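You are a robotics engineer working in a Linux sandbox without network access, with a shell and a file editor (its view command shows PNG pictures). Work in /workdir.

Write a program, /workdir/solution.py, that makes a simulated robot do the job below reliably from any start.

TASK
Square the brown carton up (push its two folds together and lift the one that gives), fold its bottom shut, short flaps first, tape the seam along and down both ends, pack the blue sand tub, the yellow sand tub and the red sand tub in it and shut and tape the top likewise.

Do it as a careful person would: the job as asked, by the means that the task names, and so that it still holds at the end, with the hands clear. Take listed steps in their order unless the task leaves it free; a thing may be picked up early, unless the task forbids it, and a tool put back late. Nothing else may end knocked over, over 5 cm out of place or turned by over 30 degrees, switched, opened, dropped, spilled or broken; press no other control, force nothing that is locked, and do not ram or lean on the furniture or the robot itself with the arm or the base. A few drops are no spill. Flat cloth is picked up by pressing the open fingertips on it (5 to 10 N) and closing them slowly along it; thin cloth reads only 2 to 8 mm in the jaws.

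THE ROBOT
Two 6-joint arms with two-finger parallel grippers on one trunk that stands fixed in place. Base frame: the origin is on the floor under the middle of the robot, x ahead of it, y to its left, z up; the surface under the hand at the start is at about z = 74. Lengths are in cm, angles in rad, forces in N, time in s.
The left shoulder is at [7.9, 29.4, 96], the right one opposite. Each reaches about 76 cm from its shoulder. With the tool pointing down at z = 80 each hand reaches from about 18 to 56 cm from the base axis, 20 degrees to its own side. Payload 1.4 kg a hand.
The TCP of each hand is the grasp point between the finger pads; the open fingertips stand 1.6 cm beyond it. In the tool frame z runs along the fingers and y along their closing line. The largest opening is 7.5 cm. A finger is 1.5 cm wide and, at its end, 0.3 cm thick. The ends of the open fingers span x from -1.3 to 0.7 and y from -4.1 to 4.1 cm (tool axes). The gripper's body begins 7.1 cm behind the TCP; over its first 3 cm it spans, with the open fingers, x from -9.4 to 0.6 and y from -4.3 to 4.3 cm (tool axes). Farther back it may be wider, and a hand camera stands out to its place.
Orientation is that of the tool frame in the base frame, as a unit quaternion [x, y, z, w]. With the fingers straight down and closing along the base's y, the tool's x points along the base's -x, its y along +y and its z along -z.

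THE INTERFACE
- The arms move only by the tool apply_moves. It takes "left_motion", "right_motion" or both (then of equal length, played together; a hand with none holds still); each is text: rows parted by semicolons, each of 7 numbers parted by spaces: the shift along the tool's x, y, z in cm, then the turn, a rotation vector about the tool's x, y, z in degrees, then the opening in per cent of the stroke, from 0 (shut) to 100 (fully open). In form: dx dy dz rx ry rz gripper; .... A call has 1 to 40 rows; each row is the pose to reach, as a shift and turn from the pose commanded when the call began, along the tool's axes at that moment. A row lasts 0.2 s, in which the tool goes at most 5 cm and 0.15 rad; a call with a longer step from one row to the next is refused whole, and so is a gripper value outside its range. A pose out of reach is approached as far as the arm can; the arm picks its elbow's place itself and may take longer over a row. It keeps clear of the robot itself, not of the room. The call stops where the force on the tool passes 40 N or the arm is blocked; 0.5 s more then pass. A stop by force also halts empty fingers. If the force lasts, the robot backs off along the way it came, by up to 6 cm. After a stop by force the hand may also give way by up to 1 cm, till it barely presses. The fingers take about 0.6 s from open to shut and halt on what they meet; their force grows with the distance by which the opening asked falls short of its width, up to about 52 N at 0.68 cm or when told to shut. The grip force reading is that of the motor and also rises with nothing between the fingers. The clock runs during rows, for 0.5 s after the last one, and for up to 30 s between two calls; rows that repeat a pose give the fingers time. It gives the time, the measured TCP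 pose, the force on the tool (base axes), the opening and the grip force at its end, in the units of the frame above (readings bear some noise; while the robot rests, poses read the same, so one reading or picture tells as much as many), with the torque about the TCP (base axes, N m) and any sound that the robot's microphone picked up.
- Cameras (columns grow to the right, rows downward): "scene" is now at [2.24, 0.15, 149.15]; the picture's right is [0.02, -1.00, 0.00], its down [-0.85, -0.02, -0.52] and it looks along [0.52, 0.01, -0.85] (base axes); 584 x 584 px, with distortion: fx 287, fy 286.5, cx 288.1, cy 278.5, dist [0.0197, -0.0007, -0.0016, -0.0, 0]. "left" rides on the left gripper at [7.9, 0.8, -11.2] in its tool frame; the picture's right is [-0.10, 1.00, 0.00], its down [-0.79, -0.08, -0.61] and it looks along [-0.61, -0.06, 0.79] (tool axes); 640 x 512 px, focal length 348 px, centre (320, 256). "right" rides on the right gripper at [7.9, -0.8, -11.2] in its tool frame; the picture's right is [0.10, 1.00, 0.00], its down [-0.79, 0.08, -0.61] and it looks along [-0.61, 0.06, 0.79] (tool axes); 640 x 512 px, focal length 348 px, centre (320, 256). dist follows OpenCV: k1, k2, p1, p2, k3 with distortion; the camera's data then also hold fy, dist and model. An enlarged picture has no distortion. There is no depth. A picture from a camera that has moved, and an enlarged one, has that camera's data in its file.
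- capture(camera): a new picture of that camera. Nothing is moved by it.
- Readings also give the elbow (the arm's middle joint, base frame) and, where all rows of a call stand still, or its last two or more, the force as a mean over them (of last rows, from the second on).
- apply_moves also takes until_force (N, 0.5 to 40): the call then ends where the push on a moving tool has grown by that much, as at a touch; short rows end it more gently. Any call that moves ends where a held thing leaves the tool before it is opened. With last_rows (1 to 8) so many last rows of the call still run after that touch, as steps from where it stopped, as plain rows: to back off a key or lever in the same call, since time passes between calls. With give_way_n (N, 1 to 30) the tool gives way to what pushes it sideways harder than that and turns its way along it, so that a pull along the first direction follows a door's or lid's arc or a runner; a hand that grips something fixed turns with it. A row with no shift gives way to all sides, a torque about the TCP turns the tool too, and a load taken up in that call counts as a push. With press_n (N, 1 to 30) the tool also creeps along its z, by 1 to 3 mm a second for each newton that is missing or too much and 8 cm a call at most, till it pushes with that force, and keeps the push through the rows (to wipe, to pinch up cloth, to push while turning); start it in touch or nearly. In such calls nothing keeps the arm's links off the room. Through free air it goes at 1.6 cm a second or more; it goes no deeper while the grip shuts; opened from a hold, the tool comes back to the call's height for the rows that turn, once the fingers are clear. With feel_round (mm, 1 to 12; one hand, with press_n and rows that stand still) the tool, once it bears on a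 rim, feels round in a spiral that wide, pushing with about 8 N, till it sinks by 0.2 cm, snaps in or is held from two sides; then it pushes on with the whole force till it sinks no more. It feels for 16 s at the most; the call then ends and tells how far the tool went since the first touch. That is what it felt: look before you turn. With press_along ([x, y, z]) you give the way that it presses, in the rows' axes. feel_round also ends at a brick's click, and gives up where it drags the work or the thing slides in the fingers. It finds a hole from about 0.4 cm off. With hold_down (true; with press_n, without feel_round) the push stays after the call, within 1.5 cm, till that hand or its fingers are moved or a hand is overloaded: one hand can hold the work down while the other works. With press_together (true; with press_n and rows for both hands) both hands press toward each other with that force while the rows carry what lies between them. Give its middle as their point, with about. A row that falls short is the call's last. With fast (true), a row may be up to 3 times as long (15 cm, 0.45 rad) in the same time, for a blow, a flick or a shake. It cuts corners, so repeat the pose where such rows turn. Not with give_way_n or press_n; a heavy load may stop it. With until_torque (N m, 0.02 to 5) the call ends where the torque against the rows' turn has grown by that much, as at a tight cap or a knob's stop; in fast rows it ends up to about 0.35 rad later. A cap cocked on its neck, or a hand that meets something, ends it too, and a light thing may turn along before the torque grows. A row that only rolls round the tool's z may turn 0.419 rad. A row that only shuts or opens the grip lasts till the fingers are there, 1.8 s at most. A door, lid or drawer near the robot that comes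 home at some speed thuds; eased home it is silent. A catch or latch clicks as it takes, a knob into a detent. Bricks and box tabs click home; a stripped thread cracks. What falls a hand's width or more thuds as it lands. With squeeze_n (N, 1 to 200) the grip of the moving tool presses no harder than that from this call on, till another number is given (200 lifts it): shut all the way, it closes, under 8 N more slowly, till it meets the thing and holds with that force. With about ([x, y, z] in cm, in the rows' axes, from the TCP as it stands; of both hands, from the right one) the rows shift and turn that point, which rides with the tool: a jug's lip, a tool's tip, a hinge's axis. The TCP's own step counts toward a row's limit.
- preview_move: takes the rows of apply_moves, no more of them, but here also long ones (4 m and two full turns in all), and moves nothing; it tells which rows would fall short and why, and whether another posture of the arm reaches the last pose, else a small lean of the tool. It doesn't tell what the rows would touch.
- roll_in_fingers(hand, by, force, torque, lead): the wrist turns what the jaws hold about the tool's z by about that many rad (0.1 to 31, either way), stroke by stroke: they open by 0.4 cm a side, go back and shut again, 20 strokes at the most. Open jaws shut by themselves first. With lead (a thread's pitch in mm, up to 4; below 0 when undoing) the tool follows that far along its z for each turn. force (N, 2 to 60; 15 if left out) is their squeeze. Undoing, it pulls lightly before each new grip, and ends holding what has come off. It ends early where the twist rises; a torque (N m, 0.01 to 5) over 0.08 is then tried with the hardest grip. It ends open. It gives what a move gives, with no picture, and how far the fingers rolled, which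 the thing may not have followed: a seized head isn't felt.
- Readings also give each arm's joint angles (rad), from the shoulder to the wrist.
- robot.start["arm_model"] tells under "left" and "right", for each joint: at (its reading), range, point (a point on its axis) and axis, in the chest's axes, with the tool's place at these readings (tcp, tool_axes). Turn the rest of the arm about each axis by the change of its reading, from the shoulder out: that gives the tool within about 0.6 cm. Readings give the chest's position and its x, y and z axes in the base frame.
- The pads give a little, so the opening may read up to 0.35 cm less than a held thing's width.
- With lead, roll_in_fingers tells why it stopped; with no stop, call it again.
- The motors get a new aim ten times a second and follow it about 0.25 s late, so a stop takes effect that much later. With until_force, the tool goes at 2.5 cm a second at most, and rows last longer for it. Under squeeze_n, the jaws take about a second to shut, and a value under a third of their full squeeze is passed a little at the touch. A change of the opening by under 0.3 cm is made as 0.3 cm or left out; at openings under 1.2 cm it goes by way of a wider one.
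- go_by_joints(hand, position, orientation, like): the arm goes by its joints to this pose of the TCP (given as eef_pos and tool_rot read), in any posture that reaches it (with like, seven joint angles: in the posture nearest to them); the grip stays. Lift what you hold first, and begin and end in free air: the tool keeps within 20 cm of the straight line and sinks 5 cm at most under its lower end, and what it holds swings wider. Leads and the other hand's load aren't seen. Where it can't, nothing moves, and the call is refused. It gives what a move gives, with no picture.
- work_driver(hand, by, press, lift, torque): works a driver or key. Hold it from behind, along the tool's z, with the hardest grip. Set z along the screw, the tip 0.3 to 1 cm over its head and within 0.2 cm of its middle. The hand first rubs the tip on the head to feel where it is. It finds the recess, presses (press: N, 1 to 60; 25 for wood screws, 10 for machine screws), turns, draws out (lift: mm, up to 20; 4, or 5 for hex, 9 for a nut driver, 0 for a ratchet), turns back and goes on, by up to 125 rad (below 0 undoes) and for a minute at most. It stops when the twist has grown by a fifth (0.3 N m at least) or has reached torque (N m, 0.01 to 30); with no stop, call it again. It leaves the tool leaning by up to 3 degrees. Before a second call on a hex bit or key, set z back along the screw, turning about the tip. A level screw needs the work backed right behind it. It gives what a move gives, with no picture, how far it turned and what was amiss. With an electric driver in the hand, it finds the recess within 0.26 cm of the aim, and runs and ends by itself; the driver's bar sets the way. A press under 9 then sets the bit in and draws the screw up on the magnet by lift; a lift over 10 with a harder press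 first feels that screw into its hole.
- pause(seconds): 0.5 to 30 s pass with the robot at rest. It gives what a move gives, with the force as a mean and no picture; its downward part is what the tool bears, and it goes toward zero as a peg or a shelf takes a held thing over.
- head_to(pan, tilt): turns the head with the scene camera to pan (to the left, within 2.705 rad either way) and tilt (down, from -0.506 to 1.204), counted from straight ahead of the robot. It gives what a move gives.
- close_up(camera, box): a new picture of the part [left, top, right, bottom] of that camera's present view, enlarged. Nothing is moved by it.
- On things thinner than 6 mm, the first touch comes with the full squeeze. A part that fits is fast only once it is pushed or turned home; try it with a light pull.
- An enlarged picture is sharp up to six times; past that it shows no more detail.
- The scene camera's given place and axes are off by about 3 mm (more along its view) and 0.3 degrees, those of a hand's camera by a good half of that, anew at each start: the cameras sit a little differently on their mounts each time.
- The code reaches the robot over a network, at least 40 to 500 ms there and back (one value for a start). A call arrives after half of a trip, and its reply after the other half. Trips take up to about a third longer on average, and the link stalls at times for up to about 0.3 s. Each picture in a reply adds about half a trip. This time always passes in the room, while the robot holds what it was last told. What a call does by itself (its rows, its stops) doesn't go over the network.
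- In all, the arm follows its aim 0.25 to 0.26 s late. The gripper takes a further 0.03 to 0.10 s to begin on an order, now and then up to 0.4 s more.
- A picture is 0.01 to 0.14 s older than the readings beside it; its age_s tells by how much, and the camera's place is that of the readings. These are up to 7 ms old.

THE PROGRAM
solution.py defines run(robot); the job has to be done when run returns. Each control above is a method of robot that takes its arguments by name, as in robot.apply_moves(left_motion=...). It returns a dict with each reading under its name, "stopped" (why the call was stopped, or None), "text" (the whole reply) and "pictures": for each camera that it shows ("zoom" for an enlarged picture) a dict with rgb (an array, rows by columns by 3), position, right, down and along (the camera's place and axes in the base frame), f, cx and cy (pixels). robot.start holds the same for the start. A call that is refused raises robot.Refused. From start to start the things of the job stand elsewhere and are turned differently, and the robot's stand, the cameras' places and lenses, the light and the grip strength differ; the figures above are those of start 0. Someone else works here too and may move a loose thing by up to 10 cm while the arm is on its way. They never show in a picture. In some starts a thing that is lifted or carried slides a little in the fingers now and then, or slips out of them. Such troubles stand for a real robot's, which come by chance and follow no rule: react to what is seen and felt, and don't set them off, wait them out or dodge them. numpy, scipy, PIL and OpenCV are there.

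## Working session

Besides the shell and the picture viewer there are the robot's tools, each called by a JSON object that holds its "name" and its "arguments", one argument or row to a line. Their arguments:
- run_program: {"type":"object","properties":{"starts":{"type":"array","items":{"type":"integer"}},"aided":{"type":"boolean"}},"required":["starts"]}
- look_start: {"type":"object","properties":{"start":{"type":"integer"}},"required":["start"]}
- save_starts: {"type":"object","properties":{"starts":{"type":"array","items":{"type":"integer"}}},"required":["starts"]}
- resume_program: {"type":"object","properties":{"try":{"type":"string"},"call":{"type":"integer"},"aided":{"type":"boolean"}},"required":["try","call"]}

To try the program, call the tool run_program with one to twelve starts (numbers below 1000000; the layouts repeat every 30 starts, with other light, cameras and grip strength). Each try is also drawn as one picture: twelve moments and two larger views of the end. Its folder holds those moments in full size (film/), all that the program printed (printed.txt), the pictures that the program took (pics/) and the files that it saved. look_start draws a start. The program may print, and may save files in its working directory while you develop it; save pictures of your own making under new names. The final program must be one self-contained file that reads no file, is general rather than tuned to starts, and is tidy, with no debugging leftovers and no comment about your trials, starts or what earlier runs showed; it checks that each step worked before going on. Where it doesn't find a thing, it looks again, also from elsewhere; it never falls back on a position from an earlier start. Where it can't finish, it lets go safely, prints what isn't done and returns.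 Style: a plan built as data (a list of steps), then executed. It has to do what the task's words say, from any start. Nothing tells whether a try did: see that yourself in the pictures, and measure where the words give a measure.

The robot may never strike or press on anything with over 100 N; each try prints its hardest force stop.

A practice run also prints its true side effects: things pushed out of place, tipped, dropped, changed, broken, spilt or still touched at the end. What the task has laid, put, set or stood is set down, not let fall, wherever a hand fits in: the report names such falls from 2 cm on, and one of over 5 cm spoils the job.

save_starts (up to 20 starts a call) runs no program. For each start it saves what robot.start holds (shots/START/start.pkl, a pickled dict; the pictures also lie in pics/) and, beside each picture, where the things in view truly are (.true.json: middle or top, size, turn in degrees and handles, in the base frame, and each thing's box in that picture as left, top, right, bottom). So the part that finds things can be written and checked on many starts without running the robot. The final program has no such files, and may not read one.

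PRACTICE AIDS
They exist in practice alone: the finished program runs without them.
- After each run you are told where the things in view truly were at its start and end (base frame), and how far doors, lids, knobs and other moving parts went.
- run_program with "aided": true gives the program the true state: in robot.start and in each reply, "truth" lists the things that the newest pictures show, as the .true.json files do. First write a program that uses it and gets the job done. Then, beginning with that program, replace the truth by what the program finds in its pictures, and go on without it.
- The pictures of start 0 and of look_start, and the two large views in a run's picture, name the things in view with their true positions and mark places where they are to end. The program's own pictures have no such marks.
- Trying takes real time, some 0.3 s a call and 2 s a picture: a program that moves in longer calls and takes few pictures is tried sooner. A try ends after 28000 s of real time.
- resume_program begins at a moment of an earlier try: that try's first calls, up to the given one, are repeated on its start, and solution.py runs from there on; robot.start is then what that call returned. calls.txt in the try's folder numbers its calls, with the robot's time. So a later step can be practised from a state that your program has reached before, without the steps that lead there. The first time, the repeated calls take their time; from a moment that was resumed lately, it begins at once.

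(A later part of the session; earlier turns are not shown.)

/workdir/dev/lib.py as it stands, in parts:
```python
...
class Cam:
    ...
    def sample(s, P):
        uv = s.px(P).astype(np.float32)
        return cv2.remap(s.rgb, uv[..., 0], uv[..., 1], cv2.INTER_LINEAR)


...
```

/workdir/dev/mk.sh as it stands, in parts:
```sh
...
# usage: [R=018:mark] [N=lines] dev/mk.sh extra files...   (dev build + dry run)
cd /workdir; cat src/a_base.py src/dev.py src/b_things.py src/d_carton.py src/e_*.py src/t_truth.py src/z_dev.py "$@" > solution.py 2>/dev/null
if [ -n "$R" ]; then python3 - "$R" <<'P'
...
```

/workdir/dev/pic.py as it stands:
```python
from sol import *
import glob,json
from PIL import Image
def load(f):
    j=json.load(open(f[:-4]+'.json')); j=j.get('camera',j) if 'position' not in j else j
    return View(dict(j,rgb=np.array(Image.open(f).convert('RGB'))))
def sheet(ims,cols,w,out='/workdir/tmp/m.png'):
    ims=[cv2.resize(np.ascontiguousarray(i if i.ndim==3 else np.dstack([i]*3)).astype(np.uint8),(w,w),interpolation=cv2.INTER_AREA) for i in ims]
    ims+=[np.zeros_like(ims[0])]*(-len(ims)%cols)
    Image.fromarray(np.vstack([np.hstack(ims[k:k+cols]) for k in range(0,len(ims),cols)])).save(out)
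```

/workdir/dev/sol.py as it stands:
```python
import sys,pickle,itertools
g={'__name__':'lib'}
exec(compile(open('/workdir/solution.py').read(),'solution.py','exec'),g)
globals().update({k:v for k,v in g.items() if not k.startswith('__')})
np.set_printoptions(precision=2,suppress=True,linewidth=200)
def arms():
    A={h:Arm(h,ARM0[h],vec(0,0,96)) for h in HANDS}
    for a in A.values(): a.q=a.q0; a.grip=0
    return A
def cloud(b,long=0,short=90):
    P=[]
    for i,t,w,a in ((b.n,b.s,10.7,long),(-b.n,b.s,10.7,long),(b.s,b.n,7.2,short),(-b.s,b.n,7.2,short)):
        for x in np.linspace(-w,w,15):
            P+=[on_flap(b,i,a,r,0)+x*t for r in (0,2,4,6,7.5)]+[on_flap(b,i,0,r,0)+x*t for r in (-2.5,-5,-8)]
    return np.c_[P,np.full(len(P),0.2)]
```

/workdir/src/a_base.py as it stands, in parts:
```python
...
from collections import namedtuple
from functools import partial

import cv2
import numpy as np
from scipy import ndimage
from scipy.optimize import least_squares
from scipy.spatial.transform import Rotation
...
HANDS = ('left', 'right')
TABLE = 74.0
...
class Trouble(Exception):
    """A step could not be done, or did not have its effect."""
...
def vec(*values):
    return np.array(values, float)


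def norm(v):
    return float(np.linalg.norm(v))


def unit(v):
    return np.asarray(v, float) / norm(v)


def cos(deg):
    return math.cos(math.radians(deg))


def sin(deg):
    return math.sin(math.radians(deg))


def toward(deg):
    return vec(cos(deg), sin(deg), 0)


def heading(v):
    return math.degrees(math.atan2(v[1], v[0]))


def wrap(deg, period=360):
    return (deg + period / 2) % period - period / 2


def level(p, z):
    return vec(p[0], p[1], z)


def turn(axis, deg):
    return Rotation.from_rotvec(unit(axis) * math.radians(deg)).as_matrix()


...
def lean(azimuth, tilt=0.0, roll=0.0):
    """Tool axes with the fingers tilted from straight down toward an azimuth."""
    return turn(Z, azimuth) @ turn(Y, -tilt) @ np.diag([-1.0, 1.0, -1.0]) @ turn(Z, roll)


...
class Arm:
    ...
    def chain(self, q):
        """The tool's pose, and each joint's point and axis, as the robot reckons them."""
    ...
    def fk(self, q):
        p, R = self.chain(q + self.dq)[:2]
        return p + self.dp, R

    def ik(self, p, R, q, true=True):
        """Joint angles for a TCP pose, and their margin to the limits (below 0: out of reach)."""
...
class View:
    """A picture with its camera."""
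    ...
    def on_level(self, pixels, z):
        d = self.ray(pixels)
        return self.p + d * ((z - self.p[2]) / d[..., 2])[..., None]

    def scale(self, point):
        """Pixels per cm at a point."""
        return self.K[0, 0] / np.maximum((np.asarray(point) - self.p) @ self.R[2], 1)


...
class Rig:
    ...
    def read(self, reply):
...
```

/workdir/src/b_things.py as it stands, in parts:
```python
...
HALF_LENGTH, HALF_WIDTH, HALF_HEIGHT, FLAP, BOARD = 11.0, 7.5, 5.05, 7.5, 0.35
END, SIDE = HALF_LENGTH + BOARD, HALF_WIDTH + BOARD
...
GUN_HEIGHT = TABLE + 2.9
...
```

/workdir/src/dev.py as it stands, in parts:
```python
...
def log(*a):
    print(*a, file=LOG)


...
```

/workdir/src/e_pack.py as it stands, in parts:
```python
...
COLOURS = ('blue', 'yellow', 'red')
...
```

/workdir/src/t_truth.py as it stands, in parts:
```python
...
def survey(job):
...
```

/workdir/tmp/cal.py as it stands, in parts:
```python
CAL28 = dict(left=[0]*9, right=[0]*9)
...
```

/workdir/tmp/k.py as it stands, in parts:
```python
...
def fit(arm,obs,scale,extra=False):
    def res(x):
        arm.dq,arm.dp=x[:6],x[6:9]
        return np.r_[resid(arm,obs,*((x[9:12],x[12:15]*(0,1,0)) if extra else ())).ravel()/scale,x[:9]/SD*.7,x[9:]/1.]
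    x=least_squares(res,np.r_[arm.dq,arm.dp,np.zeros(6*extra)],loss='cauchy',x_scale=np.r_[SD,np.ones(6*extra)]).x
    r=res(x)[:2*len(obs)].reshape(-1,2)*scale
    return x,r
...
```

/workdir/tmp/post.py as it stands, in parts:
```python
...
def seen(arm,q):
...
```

View /workdir/tmp/m.png

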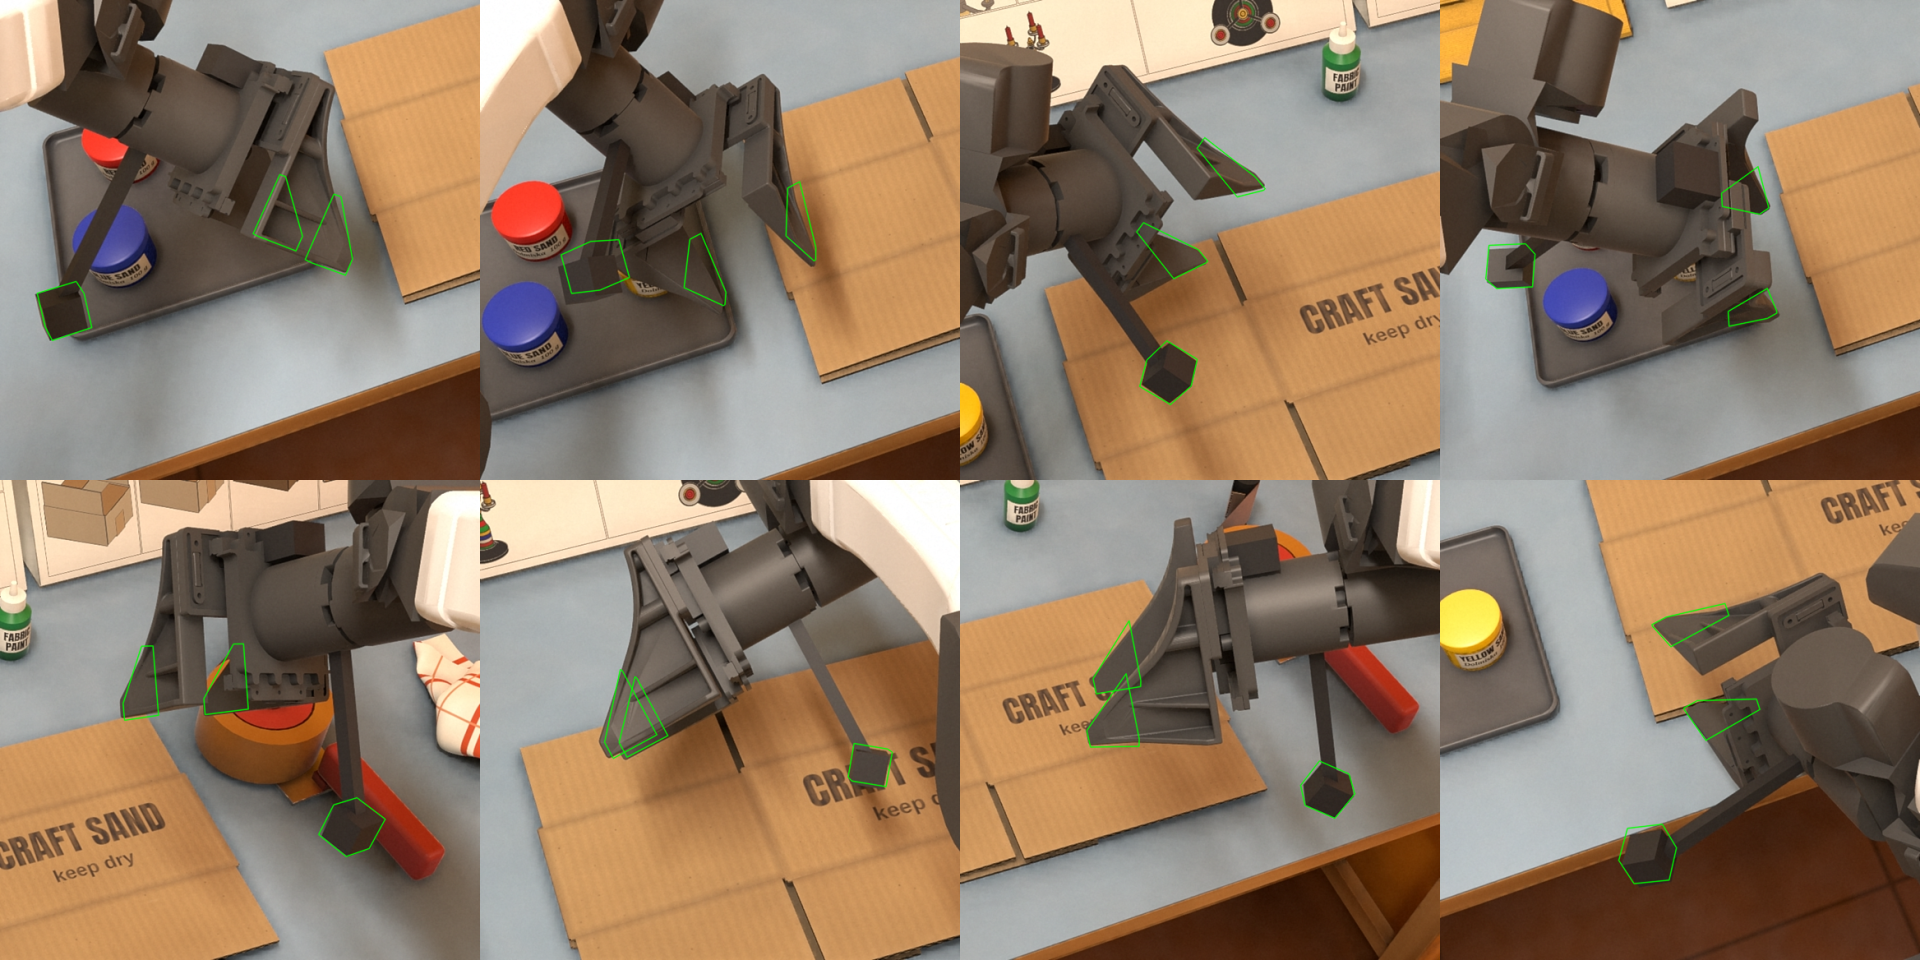

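```bash
cd /workdir && cat > tmp/k2.py <<'E'
from sol import *
A=arms()
def show(h,x,tag):
    a=A[h]; a.dq,a.dp=np.radians(x[:6]),vec(*x[6:9]); p,R=a.fk(a.q0); p0,R0=a.chain(a.q0)[:2]
    out=[p-p0]
    for P in ((40,15,80),(45,0,80),(35,20,76)):
        P=vec(P[0],P[1]*(1 if h=='left' else -1),P[2]); q,m=a.ik(P,lean(0),a.q0,true=False); out.append(a.fk(q)[0]-a.chain(q)[0])
    print(tag,h,np.round(x[:9],1),*out)
show('left',[0.14,0.44,-0.42,6.94,-0.24,-0.3,2.32,0.25,-0.94],'28s'); show('right',[0.66,0.45,0.27,1.46,1.75,-4.18,0.81,-0.37,-0.08],'28s')
for h in HANDS: show(h,CAL28[h],'28h')
r=pickle.load(open('/workdir/tmp/calres.pkl','rb')); print(type(r), list(r)[:6] if isinstance(r,dict) else len(r))
try:
  for k,v in r.items(): print(k,type(v),len(v),[np.shape(x) for x in v][:5] if not isinstance(v,dict) else list(v))
except Exception as e: print(e)
E
./py tmp/k2.py
```

```text
28s left [ 0.1  0.4 -0.4  6.9 -0.2 -0.3  2.3  0.2 -0.9] [-0.27  1.   -0.31] [-0.28  1.13 -0.4 ] [-0.12  1.74 -0.52] [-0.33  0.92 -0.37]
28s right [ 0.7  0.4  0.3  1.5  1.8 -4.2  0.8 -0.4 -0.1] [ 0.27 -1.23 -0.37] [-0.   -1.11 -0.35] [ 0.08 -1.15 -0.5 ] [-0.06 -1.13 -0.26]
28h left [0 0 0 0 0 0 0 0 0] [0. 0. 0.] [0. 0. 0.] [0. 0. 0.] [0. 0. 0.]
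28h right [0 0 0 0 0 0 0 0 0] [0. 0. 0.] [0. 0. 0.] [0. 0. 0.] [0. 0. 0.]
<class 'dict'> [28, 5, 3]
setting an array element with a sequence. The requested array has an inhomogeneous shape after 2 dimensions. The detected shape was (44, 9) + inhomogeneous part.
```

```bash
cd /workdir && grep -n "calres" -r tmp/*.py dev/*.py | head -3; cat > tmp/k3.py <<'E'
from sol import *
A=arms()
r=pickle.load(open('/workdir/tmp/calres.pkl','rb'))
print([type(x).__name__+str(np.shape(x)) if not isinstance(x,(tuple,list,dict)) else type(x) for x in r[28][0]]); print(r[28][0][:4])
E
./py tmp/k3.py; grep -ln "least_squares" tmp/*.py
```

```text
tmp/a.py:43:pickle.dump(res,open('tmp/calres.pkl','wb'))
tmp/b.py:3:res=pickle.load(open('tmp/calres.pkl','rb'))
tmp/b2.py:2:res=pickle.load(open('tmp/calres.pkl','rb'))
[<class 'tuple'>, <class 'tuple'>, <class 'tuple'>, <class 'tuple'>, <class 'tuple'>, <class 'tuple'>, <class 'tuple'>, <class 'tuple'>, <class 'tuple'>, <class 'tuple'>, <class 'tuple'>, <class 'tuple'>, <class 'tuple'>, <class 'tuple'>, <class 'tuple'>, <class 'tuple'>, <class 'tuple'>, <class 'tuple'>, <class 'tuple'>, <class 'tuple'>, <class 'tuple'>, <class 'tuple'>, <class 'tuple'>, <class 'tuple'>, <class 'tuple'>, <class 'tuple'>, <class 'tuple'>, <class 'tuple'>, <class 'tuple'>, <class 'tuple'>, <class 'tuple'>, <class 'tuple'>, <class 'tuple'>, <class 'tuple'>, <class 'tuple'>, <class 'tuple'>, <class 'tuple'>, <class 'tuple'>, <class 'tuple'>, <class 'tuple'>, <class 'tuple'>, <class 'tuple'>, <class 'tuple'>, <class 'tuple'>]
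[('left', 0.5056440234184265, array([[ 119.3 ,    1.99,   23.  ,  -54.55, -109.97,  169.99],
       [   1.99,  145.3 , -240.38,  473.  ,  -28.53,  -24.56],
       [  23.  , -240.38,  478.09, -984.53,   28.24,   83.08],
       [ -54.55,  473.  , -984.53, 2078.17,  -49.4 , -180.18],
       [-109.97,  -28.53,   28.24,  -49.4 ,  132.99, -142.25],
       [ 169.99,  -24.56,   83.08, -180.18, -142.25,  278.3 ]]), array([0.11, 1.43, 0.38, 1.23, 0.38, 0.71]), (array([55.09,  8.05, 88.74]), array([[-0.84, -0.54, -0.06],
       [-0.15,  0.34, -0.93],
       [ 0.52, -0.77, -0.37]])), (array([58.13,  9.35, 88.69]), array([[-0.77, -0.51, -0.37],
       [ 0.02,  0.56, -0.83],
       [ 0.63, -0.65, -0.42]])), (array([52.72,  8.25, 88.89]), array([[-0.7 , -0.7 , -0.14],
       [-0.17,  0.36, -0.92],
       [ 0.69, -0.62, -0.37]])), array([0.11, 1.45, 0.37, 1.86, 0.52, 0.15]), array([55.95, 19.24, 98.82])), ('left', 0.4789264500141144, array([[   92.16,    -1.95,   131.78,  -185.92,  -253.57,   132.05],
       [   -1.95,   336.97,  -330.69,   636.49,   292.8 ,   285.09],
       [  131.78,  -330.69,   571.24, -1024.93,  -723.94,  -106.87],
       [ -185.92,   636.49, -1024.93,  1905.46,  1231.27,   299.5 ],
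       [ -253.57,   292.8 ,  -723.94,  1231.27,  1065.23,   -87.03],
       [  132.05,   285.09,  -106.87,   299.5 ,   -87.03,   455.47]]), array([ 0.33,  0.28,  1.99,  0.48,  0.89, -0.15]), (array([36.55,  8.8 , 89.52]), array([[-0.79,  0.61,  0.08],
       [ 0.4 ,  0.6 , -0.7 ],
       [-0.47, -0.52, -0.71]])), (array([31.29,  5.98, 95.95]), array([[-0.8 ,  0.56,  0.23],
       [ 0.39,  0.77, -0.5 ],
       [-0.46, -0.31, -0.83]])), (array([36.43,  8.65, 89.67]), array([[-0.78,  0.63,  0.09],
       [ 0.4 ,  0.59, -0.7 ],
       [-0.49, -0.51, -0.71]])), array([ 0.61, -0.  ,  1.98,  0.65,  1.28,  0.14]), array([ 22.88,  15.5 , 101.22])), ('left', 0.1677044779062271, array([[  608.95,    -8.39,   608.81,  -703.2 , -1321.49,   675.61],
       [   -8.39,  1060.34,  -772.28,  2079.22,   604.7 ,   742.77],
       [  608.81,  -772.28,  1413.27, -2688.38, -1980.93,    98.5 ],
       [ -703.2 ,  2079.22, -2688.38,  5903.07,  3140.19,   693.26],
       [-1321.49,   604.7 , -1980.93,  3140.19,  3441.88,  -990.32],
       [  675.61,   742.77,    98.5 ,   693.26,  -990.32,  1408.52]]), array([ 0.83,  0.61,  0.91,  1.22,  1.54, -0.  ]), (array([ 37.09,  -4.8 , 100.76]), array([[-0.62,  0.75,  0.24],
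       [ 0.68,  0.66, -0.31],
       [-0.39, -0.03, -0.92]])), (array([37.4 , -2.83, 99.6 ]), array([[-0.65,  0.74,  0.15],
       [ 0.71,  0.67, -0.23],
       [-0.27, -0.05, -0.96]])), (array([ 37.18,  -4.51, 100.65]), array([[-0.62,  0.74,  0.24],
       [ 0.68,  0.67, -0.3 ],
       [-0.38, -0.03, -0.92]])), array([ 0.79,  0.71,  0.79,  1.37,  1.51, -0.04]), array([ 31.14,   6.06, 108.2 ])), ('left', 0.21798913180828094, array([[  544.85,    -3.03,   924.31, -1312.33, -1448.82,   761.74],
       [   -3.03,   820.29, -1434.04,  2736.92,  1189.28,   656.32],
       [  924.31, -1434.04,  4699.9 , -8680.17, -5107.01,   123.05],
       [-1312.33,  2736.92, -8680.17, 16998.6 ,  8990.71,   267.26],
       [-1448.82,  1189.28, -5107.01,  8990.71,  6227.45, -1006.81],
       [  761.74,   656.32,   123.05,   267.26, -1006.81,  1720.85]]), array([ 0.73,  0.01,  2.15,  0.26,  1.47, -0.33]), (array([34.63,  3.77, 92.98]), array([[-0.3 ,  0.86,  0.42],
       [ 0.7 ,  0.5 , -0.52],
       [-0.65,  0.14, -0.75]])), (array([34.64,  5.16, 91.06]), array([[-0.36,  0.87,  0.34],
       [ 0.74,  0.49, -0.46],
       [-0.57,  0.09, -0.82]])), (array([34.66,  3.96, 93.22]), array([[-0.29,  0.86,  0.42],
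       [ 0.7 ,  0.49, -0.52],
       [-0.65,  0.14, -0.74]])), array([ 0.69,  0.08,  2.1 ,  0.36,  1.43, -0.35]), array([28.55, 16.73, 95.82]))]
tmp/a.py
tmp/b.py
tmp/k.py
```

```bash
cd /workdir
cat > src/c_see.py <<'E'


# ---------------------------------------------------------------- seeing

def cuboid(centre, half, axes=np.eye(3)):
    return centre + np.array(list(product((-1, 1), repeat=3))) * half @ axes


def cylinder(centre, radius, height):
    return np.array([centre + radius * toward(a) + z * Z for a in range(0, 360, 15) for z in (-height / 2, height / 2)])


def paint(canvas, pixels):
    cv2.fillConvexPoly(canvas, cv2.convexHull(np.round(pixels * 16).astype(np.int32)), 255, cv2.LINE_8, 4)


def paint_balls(canvas, view, balls, corner=(0, 0)):
    balls = balls[(balls[:, :3] - view.p) @ view.R[2] > 10]
    for pixel, radius in zip(view.pixel(balls[:, :3]) - corner, balls[:, 3] * view.scale(balls[:, :3])):
        cv2.circle(canvas, (int(pixel[0]), int(pixel[1])), int(radius), 255, -1)


def silhouette(view, parts, balls=()):
    canvas = np.zeros(view.rgb.shape[:2], np.uint8)
    for part in parts:
        paint(canvas, view.pixel(part))
    for some in balls:
        paint_balls(canvas, view, some)
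    return canvas


def log_colour(view):
    return np.log(cv2.GaussianBlur(view.rgb.astype(np.float32), (0, 0), 0.8) + 4)


def table_colour(view):
    """The table is the coolest colour in front of the robot; all others are judged against it, whatever the light."""
    samples = view.sample(log_colour(view), np.array([[(x, y, TABLE) for x in range(42, 66, 2) for y in range(-45, 25, 2)]]))[0]
    return np.median(samples[np.argsort(samples[:, 0] - samples[:, 2])[:len(samples) * 3 // 10]], 0)


class Colours:
    """What each pixel of a picture seems to show."""

    def __init__(self, view, table):
        r, g, b = np.moveaxis(log_colour(view) - table, 2, 0)
        self.light = (r + g) / 2
        self.red = r - g > 0.85
        self.yellow = (g - b > 1) & (r - g < 0.4)
        self.blue = b - g > 0.4
        self.brown = (r - b > 0.42) & ~self.red & ~self.yellow
        self.orange = self.brown & (r - b > 1.05) & (r - g > 0.4) & (self.light > -0.9)
        self.table = (np.abs(r - b) < 0.3) & (self.light > -0.35)
        self.dark = (r - b < 0.42) & (self.light < -0.35)


def fit_outline(view, evidence, shape, guesses, steps, penalty=lambda x: 0):
    """The values for which the convex parts of shape(values) cover most of the evidence, and the share that does not fit.

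    Evidence is 1 where the thing seems to be, -1 where it is not, and 0 where that cannot be told.
    """
    total = max(float(evidence[evidence > 0].sum()), 1.0)

    def misfit(x):
        inside = silhouette(view, shape(x))
        return 1 - cv2.mean(evidence, inside)[0] * cv2.countNonZero(inside) / total + penalty(x)

    def descend(x, size, rounds):
        simplex = np.vstack([x, x + size * np.diag(steps)])
        return minimize(misfit, x, method='Nelder-Mead', options=dict(initial_simplex=simplex, maxfev=rounds * len(x), xatol=0.03, fatol=1e-4))

    best = min((descend(x, 1.5, 25) for x in sorted(guesses, key=misfit)[:3]), key=lambda fit: fit.fun)
    for size in (-1, 0.4):
        best = descend(best.x, size, 45)
    return best.x, best.fun


def evidence_of(mask, hidden):
    return np.where(hidden, 0, np.where(mask, 1, -1)).astype(np.float32)


def plan_view(view, image, z, x_range, y_range, cell=0.25):
    """An image laid out on a level plane, and the place of each of its cells."""
    x, y = np.meshgrid(np.arange(*x_range, cell), np.arange(*y_range, cell), indexing='ij')
    places = np.stack([x, y, np.full_like(x, z)], -1)
    return view.sample(image.astype(np.float32), places), places


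def largest_patch(mask, least=1):
    labels, count = ndimage.label(ndimage.binary_opening(mask, iterations=least))
    if not count:
        raise Trouble('nothing of the colour sought is in view')
    return labels == 1 + np.bincount(labels.ravel())[1:].argmax()


# The carton's stances: which way its long walls' width and its open end point, and how high its middle is.
FLAT, LYING, LYING_TAPED, BOTTOM_UP, UPRIGHT = 'flat', 'lying', 'lying with its bottom shut', 'bottom up', 'upright'


def carton_axes(stance, x, y, yaw, skew):
    """The carton's middle, and the directions of its long walls, of its short walls and toward its working end."""
    s, n = toward(yaw), toward(yaw - 90)
    if stance in (BOTTOM_UP, UPRIGHT):
        return vec(x, y, TABLE + HALF_HEIGHT + (FLAP + 0.1 if stance == BOTTOM_UP else BOARD)), s, sin(skew) * n - cos(skew) * s, Z
    across = sin(skew) * Z - cos(skew) * s
    return vec(x, y, TABLE + BOARD) + HALF_WIDTH * across, s, across, -n


def carton_flaps(middle, s, across, up, angles):
    """The corners of the near, far, left and right flap at one end: two at the crease, then two at the free edge."""
    over, beside = unit(across - s * (across @ s)), unit(s - across * (across @ s))
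    long = [(side * HALF_WIDTH * across, -side * over, 10.7 * s, HALF_HEIGHT) for side in (-1, 1)]
    short = [(side * HALF_LENGTH * s, -side * beside, 7.2 * across, HALF_HEIGHT - BOARD) for side in (1, -1)]
    flaps = []
    for (wall, inward, half, height), angle in zip(long + short, angles):
        crease = middle + wall - BOARD / 2 * inward + height * up
        edge = crease + FLAP * (cos(angle) * up + sin(angle) * inward)
        flaps.append(np.array([crease - half, crease + half, edge + half, edge - half]))
    return flaps


def carton_shape(stance, values):
    """Values: x, y, yaw, the angle between long and short walls, and the angles of the four flaps at the working end."""
    middle, s, across, up = carton_axes(stance, *values[:4])
    walls = cuboid(middle, (END, SIDE, HALF_HEIGHT), np.array([s, across, up])) if stance != FLAT else \
        cuboid(middle, (HALF_LENGTH + HALF_WIDTH, 0.55, HALF_HEIGHT), np.array([s, Z, up]))
    parts = [walls] + carton_flaps(middle, s, across, up, values[4:])
    if stance in (FLAT, LYING, BOTTOM_UP):
        parts += carton_flaps(middle, s, across, -up, (0, 0, 0, 0))
    return parts
E
python3 - <<'E'
s=open('/workdir/src/a_base.py').read()
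s=s.replace("from functools import partial\n","from functools import partial\nfrom itertools import product\n").replace("import least_squares","import least_squares, minimize")
s=s.replace('''    def scale(self, point):''','''    def sample(self, image, points):
        """An image's values where a grid of points is seen."""
        pixels = self.pixel(points).astype(np.float32)
        return cv2.remap(image, pixels[..., 0], pixels[..., 1], cv2.INTER_LINEAR)

    def scale(self, point):''')
open('/workdir/src/a_base.py','w').write(s)
s=open('/workdir/dev/mk.sh').read()
s=s.replace("src/b_things.py src/d_carton.py","src/b_things.py src/c_*.py src/d_carton.py")
open('/workdir/dev/mk.sh','w').write(s)
E
cat > dev/cat.sh <<'E'
#!/bin/bash
cd /workdir; cat src/a_base.py src/dev.py src/b_things.py src/c_*.py src/d_carton.py src/e_*.py src/t_truth.py src/z_dev.py "$@" > solution.py 2>/dev/null; python3 -m py_compile solution.py
E
chmod +x dev/cat.sh; dev/cat.sh tmp/e.py; ls runs/0*/box_*.pkl | wc -l; ls runs/06[13]*/box_*.pkl runs/059*/box*; ./py -c "
import pickle
p=pickle.load(open('/workdir/runs/007_start0/survey.pkl','rb')); print(type(p), list(p[0]), list(p[1])[:30] if isinstance(p[1],dict) else p[1][:1])"; ls runs/007_start0/pics
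```

```text
88
runs/059_start28/box_0012.pkl
runs/059_start28/box_0070.pkl
runs/059_start28/box_0095.pkl
runs/059_start28/box_0135.pkl
runs/059_start28/box_0191.pkl
runs/059_start28/box_0252.pkl
runs/061_start28/box_0191.pkl
runs/061_start28/box_0231.pkl
runs/061_start28/box_0271.pkl
runs/061_start28/box_0328.pkl
runs/061_start28/box_0351.pkl
runs/063_start28/box_0434.pkl
runs/063_start28/box_0467.pkl
runs/063_start28/box_0506.pkl
runs/063_start28/box_0530.pkl
runs/063_start28/box_0569.pkl
runs/063_start28/box_0631.pkl
runs/063_start28/box_0667.pkl
runs/063_start28/box_0734.pkl
runs/063_start28/box_0788.pkl
runs/063_start28/box_0837.pkl
runs/063_start28/box_0876.pkl
runs/063_start28/box_0912.pkl
runs/063_start28/box_0935.pkl
<class 'tuple'> ['scene', 'carton', 'gun'] ['brown carton', 'blue sand tub', 'brown carton inside', 'yellow sand tub', 'red sand tub', 'brown carton left bottom flap', 'brown carton front bottom flap', 'brown carton left wall', 'order tray', 'brown carton back bottom flap', 'brown carton left top flap', 'brown carton front top flap', 'brown carton back wall', 'folded yellow t-shirt', 'brown carton back top flap', 'red tape gun', 'tea towel']
000_left.json
000_left.png
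000_right.json
000_right.png
000_scene.json
000_scene.png
003_scene.json
003_scene.png
004_zoom.json
004_zoom.png
005_zoom.json
005_zoom.png
```

```bash
cd /workdir && cat > tmp/v.py <<'E'
from pic import *
import time
def V(d):
    v=View.__new__(View); v.__dict__.update(d); return v
table=table_colour(load('/workdir/runs/065_start28/pics/010_scene.png'))
files=sorted(glob.glob('/workdir/runs/059*/box*'))[:4]+sorted(glob.glob('/workdir/runs/06[13]*/box*'))
ims=[]
def evid(v,balls):
    C=Colours(v,table); hid=silhouette(v,[],[b+(0,0,0,.8) for b in balls])>0
    E=evidence_of(C.brown,hid)
    h,w=E.shape; g=v.on_level(np.dstack(np.meshgrid(np.arange(0,w,4.),np.arange(0,h,4.))),TABLE)
    off=cv2.resize(((g[...,0]<35.5)|(g[...,0]>35+41)).astype(np.uint8),(w,h))>0
    E[(E>0)&(off|C.orange)]=0.02
    return E
for f in files:
    d,x,now,balls=pickle.load(open(f,'rb')); v=V(d); R=Rotation.from_rotvec(x[3:6]).as_matrix(); s=R[:,0]*np.sign(R[1,0]); yaw=heading(s)
    st=FLAT if x[6]<20 else (BOTTOM_UP if x[2]>83 else UPRIGHT) if abs(R[2,1])>.7 else LYING if '059' in f else LYING_TAPED
    c=x[:3]+(7.5*s if st==FLAT else 0)
    end='bottom' if st in (FLAT,LYING,BOTTOM_UP) else 'top'
    tr=[now.get('brown carton %s %s flap'%(w,end),np.nan) for w in (('back','front') if end=='bottom' else ('front','back'))+('left','right')]
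    E=evid(v,balls.values()); t=time.time()
    rng=np.random.default_rng(0)
    sk=2 if st==FLAT else 90
    G=[np.r_[c[:2]+rng.normal(0,2,2),yaw+rng.normal(0,8),sk,fl] for fl in ((0,0,0,0),(0,0,85,85),(45,45,85,85),(0,45,85,85),(45,0,85,85),(88,88,88,88))]
    X,m=fit_outline(v,E,partial(carton_shape,st),G,[1,1,4,4,10,10,10,10],lambda x:((x[3]-sk)/100)**2+1e-4*np.maximum(np.abs(x[4:]-30)-62,0).sum())
    print(f[14:17],f[-8:-4],st[:9].ljust(9),'err',np.round(np.r_[X[:2]-c[:2],X[2]-yaw],1),'skew %.0f/%.0f'%(X[3],x[6]),np.round(X[4:]),np.round(tr),'m %.2f t %.1f'%(m,time.time()-t))
    im=v.rgb.copy(); im[E==0]//=2; im[E==1]=im[E==1]*.7+(0,0,70)
    for P in carton_shape(st,X): cv2.polylines(im,[cv2.convexHull(np.round(v.pixel(P)*16).astype(np.int32))],True,(0,255,0),1,cv2.LINE_AA,4)
    ims.append(im)
sheet([ims[i] for i in (0,1,2,3,4,5,6,8,9,11,12,17)],4,440)
E
./py tmp/v.py
```

```text
059 0012 flat      err [-0.1 -0.3  0.3] skew 2/2 [-3.  6. -2.  6.] [ 0. nan nan nan] m 0.03 t 0.5
059 0070 lying     err [-0.5 -0.3  0.2] skew 91/90 [ 2.  5.  1. -0.] [ 0. nan nan -0.] m 0.03 t 0.6
059 0095 bottom up err [-0.3 -0.2  0.2] skew 90/90 [12.  6. -1. -1.] [ 8. -0. nan  0.] m 0.05 t 0.5
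059 0135 bottom up err [-0.4 -0.2  0.3] skew 88/88 [14. -9. 27. -1.] [ -6. -11.  nan   0.] m 0.06 t 0.6
061 0191 bottom up err [-0.2 -0.2  0.1] skew 87/87 [-10.  -6.  17.  32.] [ -6. -11.  90.  90.] m 0.06 t 0.6
061 0231 bottom up err [-0.4 -0.2  0.1] skew 88/88 [-9. 39. 87. 84.] [ 46. -12.  88.  88.] m 0.08 t 0.5
061 0271 bottom up err [-0.2 -0.3  0.2] skew 88/89 [43. 92. 89. 87.] [45. 46. 88. 87.] m 0.07 t 0.5
061 0328 bottom up err [-0.3 -0.3  0.1] skew 90/89 [47. 87. 92. 82.] [nan 46. 88. 87.] m 0.10 t 0.4
061 0351 bottom up err [-0.3 -0.2  0.1] skew 89/89 [87. 86. 79. 75.] [90. 90. 90. 90.] m 0.05 t 0.6
063 0434 bottom up err [-0.3 -0.2  0.1] skew 89/89 [81. 85. 86. 77.] [nan 90. 90. 90.] m 0.10 t 0.5
063 0467 bottom up err [-0.2 -0.2  0.4] skew 89/89 [ 8. 43. 82. 85.] [90. 90. nan 90.] m 0.08 t 0.5
063 0506 lying wit err [-0.2 -0.5  0.1] skew 91/89 [-1. 15. -1. -1.] [ 0.  1. nan -0.] m 0.06 t 0.4
063 0530 upright   err [-0.2 -0.4  0.8] skew 90/89 [  6.   9.  -1. -11.] [nan  1. nan -0.] m 0.07 t 0.3
063 0569 upright   err [-0.2 -0.4  0.5] skew 90/89 [  8.  -5.  25. -12.] [ nan -11.  nan  -0.] m 0.07 t 0.3
063 0631 upright   err [-0.2 -0.4  0.4] skew 90/89 [ 15.  -6.   7. -13.] [ nan -11.  nan  -0.] m 0.10 t 0.4
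063 0667 upright   err [-0.2 -0.4  0.4] skew 90/89 [ 15.  -6.  22. -13.] [ nan -11.  nan  -0.] m 0.09 t 0.4
063 0734 upright   err [-0.2 -0.4  0.2] skew 91/89 [ 13.  -5.  15. -12.] [ nan -11.  nan  -0.] m 0.11 t 0.4
063 0788 upright   err [-0.2 -0.3  0.2] skew 91/89 [-11.  -5.  90.  89.] [ nan -11.  nan  74.] m 0.11 t 0.4
063 0837 upright   err [-0.2 -0.3  0.1] skew 89/89 [42. -6.  5. 21.] [-5. 47. 86. 87.] m 0.06 t 0.3
063 0876 upright   err [-0.3 -0.4  0.7] skew 89/89 [84. 81. 85. 82.] [48. 47. 87. 87.] m 0.08 t 0.4
063 0912 upright   err [-0.2 -0.5  0.4] skew 90/89 [36. 26. 77. 74.] [nan 47. 87. 87.] m 0.10 t 0.4
063 0935 upright   err [-0.3 -0.1  0.3] skew 92/89 [89. 88. 87. 75.] [90. 90. 90. 90.] m 0.06 t 0.3
```

View /workdir/tmp/m.png

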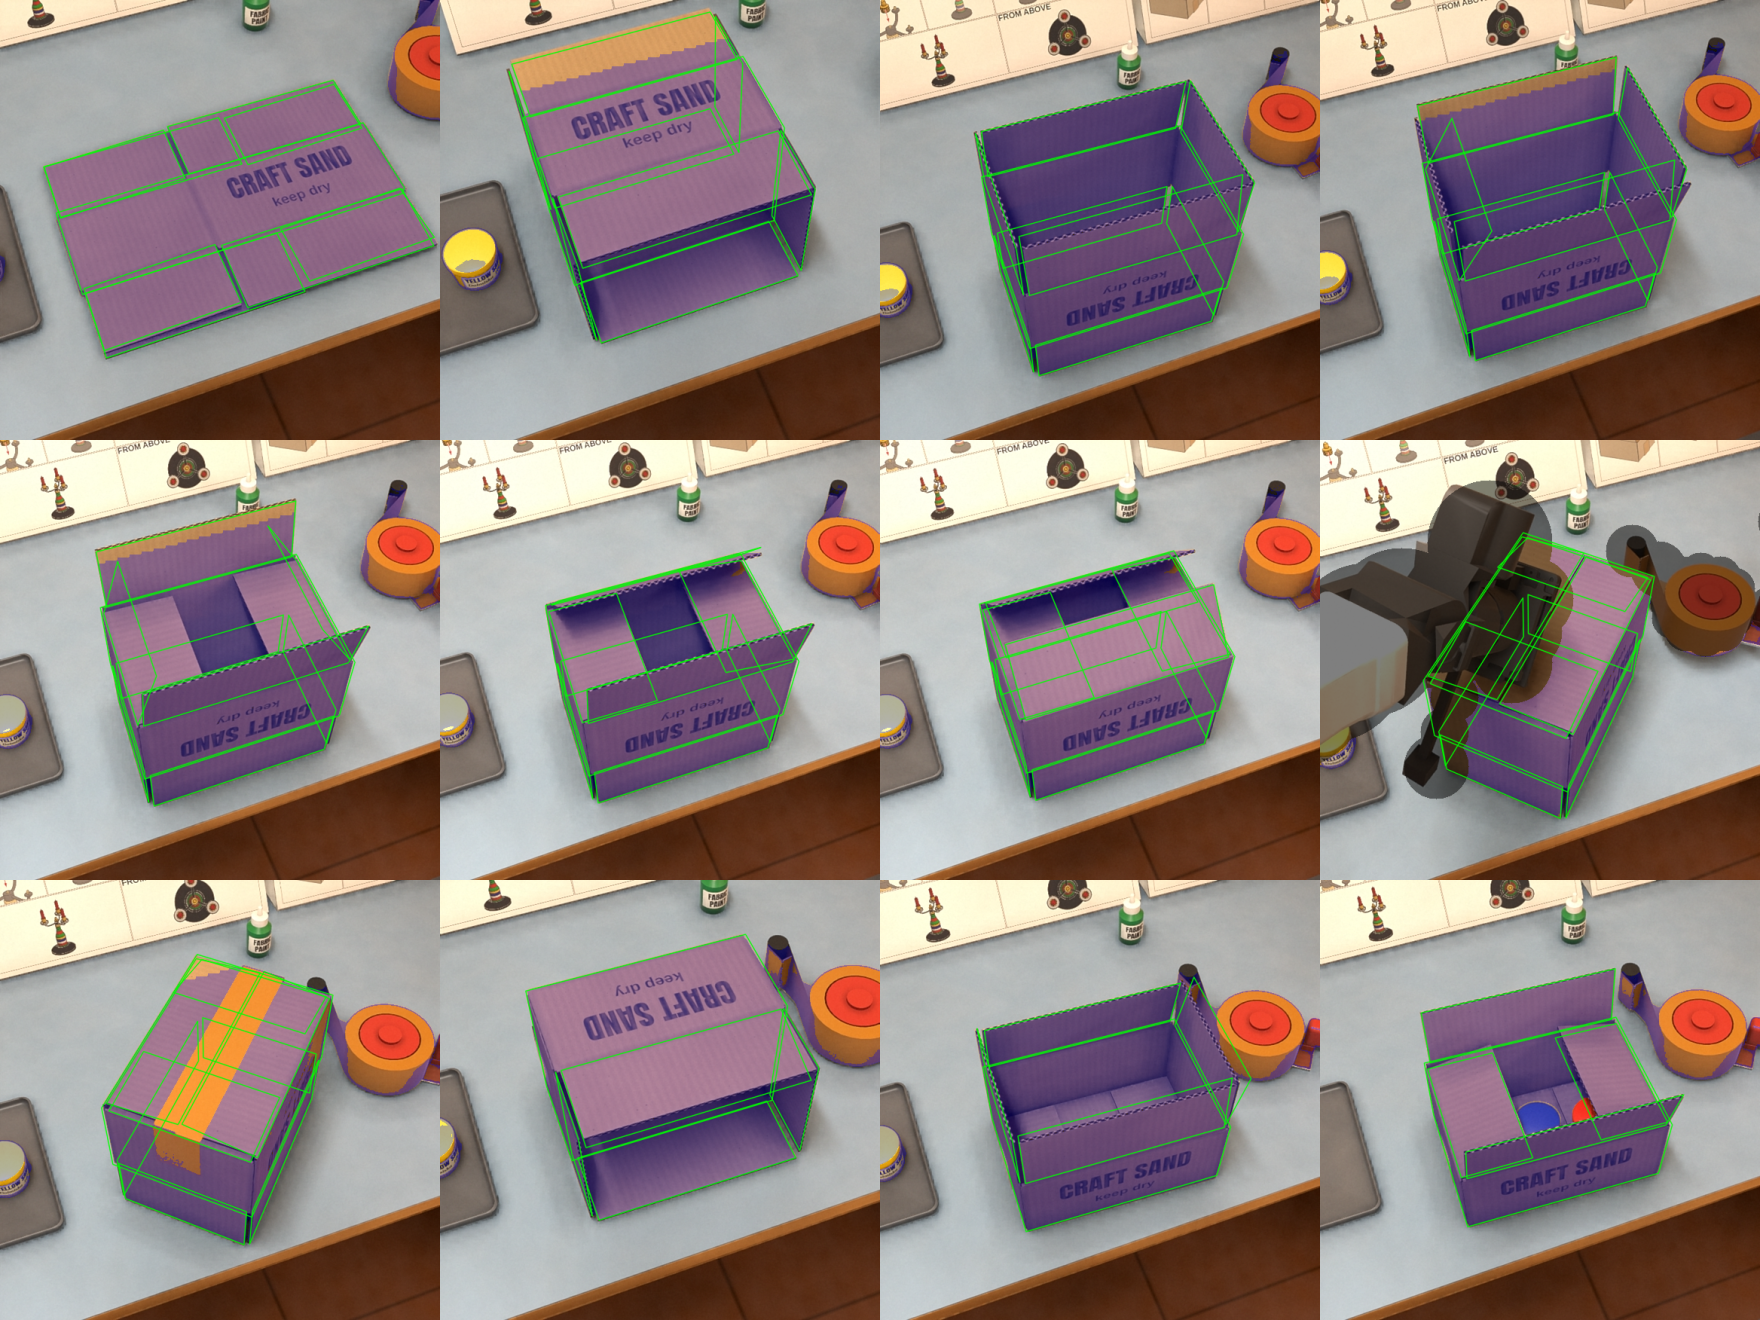

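```bash
cd /workdir && python3 - <<'E'
s=open('src/c_see.py').read()
s=s.replace("self.yellow = (g - b > 1) & (r - g < 0.4)","self.yellow = (g - b > 0.5) & (r - g < 0.34 * (g - b))")
s+='''

def in_sight(eye, points, sheets):
    """Which points no sheet hides; a sheet is a parallelogram."""
    free = np.ones(len(points), bool)
    for a, b, _, d in sheets:
        normal = np.cross(b - a, d - a)
        share = (a - eye) @ normal / ((points - eye) @ normal + 1e-9)
        place = (eye + share[:, None] * (points - eye) - a) @ np.linalg.pinv(np.array([b - a, d - a]))
        free &= (share > 0.995) | (np.abs(place - 0.5).max(1) > 0.5)
    return free


def flap_angles(view, light, evidence, stance, values):
    """The angles at which the flaps' free edges lie best on edges in the picture."""
    slope = np.dstack([cv2.Sobel(light, cv2.CV_32F, *order) for order in ((1, 0), (0, 1))]) * (evidence != 0)[..., None]
    axes = carton_axes(stance, *values[:4])
    walls = [np.array([a, b, b - 10 * axes[3], a - 10 * axes[3]]) for a, b, _, _ in carton_flaps(*axes, values[4:])]
    along = np.linspace(0.1, 0.97, 24)[:, None]

    def merit(angles, k):
        flaps = carton_flaps(*axes, angles)
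        a, b, c, d = flaps.pop(k)
        total = 0
        for begin, end in ((a, d), (b, c), (d, c)):
            points = begin + along * (end - begin)
            way = unit(np.diff(view.pixel([begin, end]), axis=0)[0])
            aside = np.cross(unit(end - begin), unit(begin - view.p))
            strength = np.abs(view.sample(slope, points + np.array([-0.15, 0, 0.15])[:, None, None] * unit(aside)) @ (-way[1], way[0])).max(0)
            total += np.mean((np.minimum(strength / 0.3, 1) - 0.35) * in_sight(view.p, points, walls + flaps))
        inside = silhouette(view, carton_shape(stance, np.r_[values[:4], angles]))
        return total + cv2.mean(evidence, inside)[0] * cv2.countNonZero(inside) / view.scale(axes[0]) ** 2 / 15

    angles = np.array(values[4:], float)
    for k in (0, 1, 2, 3, 0, 1):
        options = np.tile(angles, (32, 1))
        options[:, k] = np.linspace(-32, 92, 32)
        angles = max(options, key=partial(merit, k=k))
    return angles
'''
open('src/c_see.py','w').write(s)
s=open('tmp/v.py').read()
s=s.replace("(('back','front') if end=='bottom' else ('front','back'))","(('front','back') if end=='bottom' else ('back','front'))")
s=s.replace("    print(f[14","    if st in (UPRIGHT,BOTTOM_UP): X[4:]=flap_angles(v,Colours(v,table).light,E,st,X)\n    print(f[14")
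s=s.replace("im[E==1]=im[E==1]*.7+(0,0,70)","pass")
open('tmp/v.py','w').write(s)
E
dev/cat.sh tmp/e.py; ./py tmp/v.py | cut -c1-20,48-
```

```text
059 0012 flat      e2 [-3.  6. -2.  6.] [nan  0. nan nan] m 0.03 t 0.5
059 0070 lying     e/90 [ 2.  5.  1. -0.] [nan  0. nan -0.] m 0.03 t 0.6
059 0095 bottom up e/90 [0. 4. 0. 0.] [-0.  8. nan  0.] m 0.05 t 0.9
059 0135 bottom up e/88 [-8. -8.  0.  0.] [-11.  -6.  nan   0.] m 0.06 t 0.9
061 0191 bottom up e/87 [-12.  -8.  92.  88.] [-11.  -6.  90.  90.] m 0.05 t 0.9
061 0231 bottom up e/88 [-12.  44.  88.  92.] [-12.  46.  88.  88.] m 0.06 t 0.9
061 0271 bottom up e/89 [44. 48. -8. 84.] [46. 45. 88. 87.] m 0.06 t 0.9
061 0328 bottom up e/89 [ 48.  44. -32.  88.] [46. nan 88. 87.] m 0.08 t 0.9
061 0351 bottom up e/89 [-12.  84. -24.  92.] [90. 90. 90. 90.] m 0.05 t 1.0
063 0434 bottom up e/89 [-12.  84. -28.  44.] [90. nan 90. 90.] m 0.08 t 0.9
063 0467 bottom up e/89 [-32.  76.  -8.  24.] [90. 90. nan 90.] m 0.06 t 0.9
063 0506 lying wit e/89 [-1. 15. -1. -1.] [ 1.  0. nan -0.] m 0.06 t 0.4
063 0530 upright   e/89 [0. 8. 0. 0.] [ 1. nan nan -0.] m 0.06 t 0.8
063 0569 upright   e/89 [-12.  -4.   0.   0.] [-11.  nan  nan  -0.] m 0.06 t 0.7
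063 0631 upright   e/89 [-12.  -4.   0.   0.] [-11.  nan  nan  -0.] m 0.08 t 0.7
063 0667 upright   e/89 [-12.  -4.   0.   0.] [-11.  nan  nan  -0.] m 0.10 t 0.8
063 0734 upright   e/89 [-12.  -4.   0.   0.] [-11.  nan  nan  -0.] m 0.12 t 0.8
063 0788 upright   e/89 [-12.  -4.  76.  72.] [-11.  nan  nan  74.] m 0.11 t 0.7
063 0837 upright   e/89 [48. -8.  0. 92.] [47. -5. 86. 87.] m 0.05 t 0.6
063 0876 upright   e/89 [44. 48. -4. 80.] [47. 48. 87. 87.] m 0.08 t 0.7
063 0912 upright   e/89 [ 48.  48. -28.  36.] [47. nan 87. 87.] m 0.10 t 0.7
063 0935 upright   e/89 [ 92.  88. -24.  40.] [90. 90. 90. 90.] m 0.06 t 0.6
```

```bash
cd /workdir && python3 - <<'E'
s=open('src/c_see.py').read()
s=s.replace("def flap_angles(view, light, evidence, stance, values):","def flap_angles(view, light, evidence, stance, values, which):")
s=s.replace("for k in (0, 1, 2, 3, 0, 1):","for k in which + which[:-1]:")
s+='''

def gun_shape(hub, axes):
    """The roll and the handle of a gun with these axes (columns: toward its head, to its left, up)."""
    return [hub + part @ axes.T for part in (cylinder(vec(0, 0, 0), 5.4, 4.8), cuboid(vec(-12.8, -1.8, 0), (6.4, 1.1, 1.4)))]
'''
open('src/c_see.py','w').write(s)
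E
dev/cat.sh tmp/e.py; cat > tmp/g.py <<'E'
from pic import *
import time
ims=[]
for n in range(12):
    d='/workdir/runs/007_start%d/'%n; T=pickle.load(open(d+'survey.pkl','rb'))[1]
    sc=load(d+'pics/003_scene.png'); table=table_colour(sc); C=Colours(sc,table)
    m,P=plan_view(sc,C.table,TABLE,(20,75),(-60,40),.5); top=largest_patch(m>.5,2)
    edge=np.percentile(P[top.argmax(0),0,0][top.any(0)],30)
    m,P=plan_view(sc,C.dark|C.red|C.blue|C.yellow,TABLE+.8,(edge+1,edge+36),(-20,40))
    m2=plan_view(sc,C.dark,TABLE+.8,(edge+1,edge+36),(-20,40))[0]
    patch=largest_patch(m2>.5,2); (cx,cy),sz,ang=cv2.minAreaRect(P[patch][:,:2].astype(np.float32))
    out='%2d edge %.1f tray'%(n,edge)+str(np.round([cx-T['order tray']['centre'][0],cy-T['order tray']['centre'][1],wrap(ang-T['order tray']['yaw'],90),*sz],1))
    for c in COLOURS:
        m,P=plan_view(sc,getattr(C,c),78.2,(edge,edge+38),(-45,40))
        r=np.hypot(*np.mgrid[-16:17,-16:17])/4; K=((r<2.5)/(r<2.5).sum()-((r>3.2)&(r<4))/((r>3.2)&(r<4)).sum())
        S=cv2.filter2D(m,-1,K.astype(np.float32),borderType=cv2.BORDER_CONSTANT); k=np.unravel_index(S.argmax(),S.shape); near=(m>.5)&(np.linalg.norm(P-P[k],axis=2)<3.6)
        out+=' %s %.2f'%(c[0],S.max())+str(np.round(P[near].mean(0)[:2]-T[c+' sand tub']['centre'][:2],1))
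    v=load(d+'pics/005_zoom.png'); G=Colours(v,table)
    m,P=plan_view(sc,C.orange,TABLE+4,(edge+2,edge+38),(-75,-10)); hub=P[largest_patch(ndimage.binary_fill_holes(m>.5),2)].mean(0)
    E=evidence_of(G.orange|G.red,G.brown&~G.orange); far=silhouette(v,[cylinder(level(hub,76),22,4)])==0; E[far]=0
    X,mis=fit_outline(v,E,lambda x:gun_shape(vec(x[0],x[1],GUN_HEIGHT),turn(Z,x[2])),[vec(*hub[:2],a) for a in range(-180,180,15)],[.7,.7,5])
    t=T['red tape gun']; th=vec(*t['centre'])+turn(Z,t['yaw'])@vec(3.8,.95,0)
    print(out,'gun',np.round([*(X[:2]-th[:2]),X[2]-t['yaw'],t['yaw'],mis],1),np.round(table,1))
    im=v.rgb.copy(); im[E==1]=im[E==1]//2+np.uint8((0,0,120))
    for Q in gun_shape(vec(X[0],X[1],GUN_HEIGHT),turn(Z,X[2])): cv2.polylines(im,[cv2.convexHull(np.round(v.pixel(Q)*16).astype(np.int32))],True,(0,255,0),1,cv2.LINE_AA,4)
    ims.append(im)
sheet(ims[:6],3,480)
E
./py tmp/g.py
```

```text
 0 edge 29.5 tray[ 0.6 -0.1 -0.3 19.8 19.4] b 0.96[ 0.7 -0.3] y 1.00[ 0.7 -0.2] r 0.97[ 0.5 -0.3] gun [ 0.4 -0.5  2.4 -8.   0.1] [5.  5.1 5.2]Traceback (most recent call last):
  File "/workdir/tmp/g.py", line 22, in <module>
    t=T['red tape gun']; th=vec(*t['centre'])+turn(Z,t['yaw'])@vec(3.8,.95,0)
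      ~^^^^^^^^^^^^^^^^
KeyError: 'red tape gun'
```

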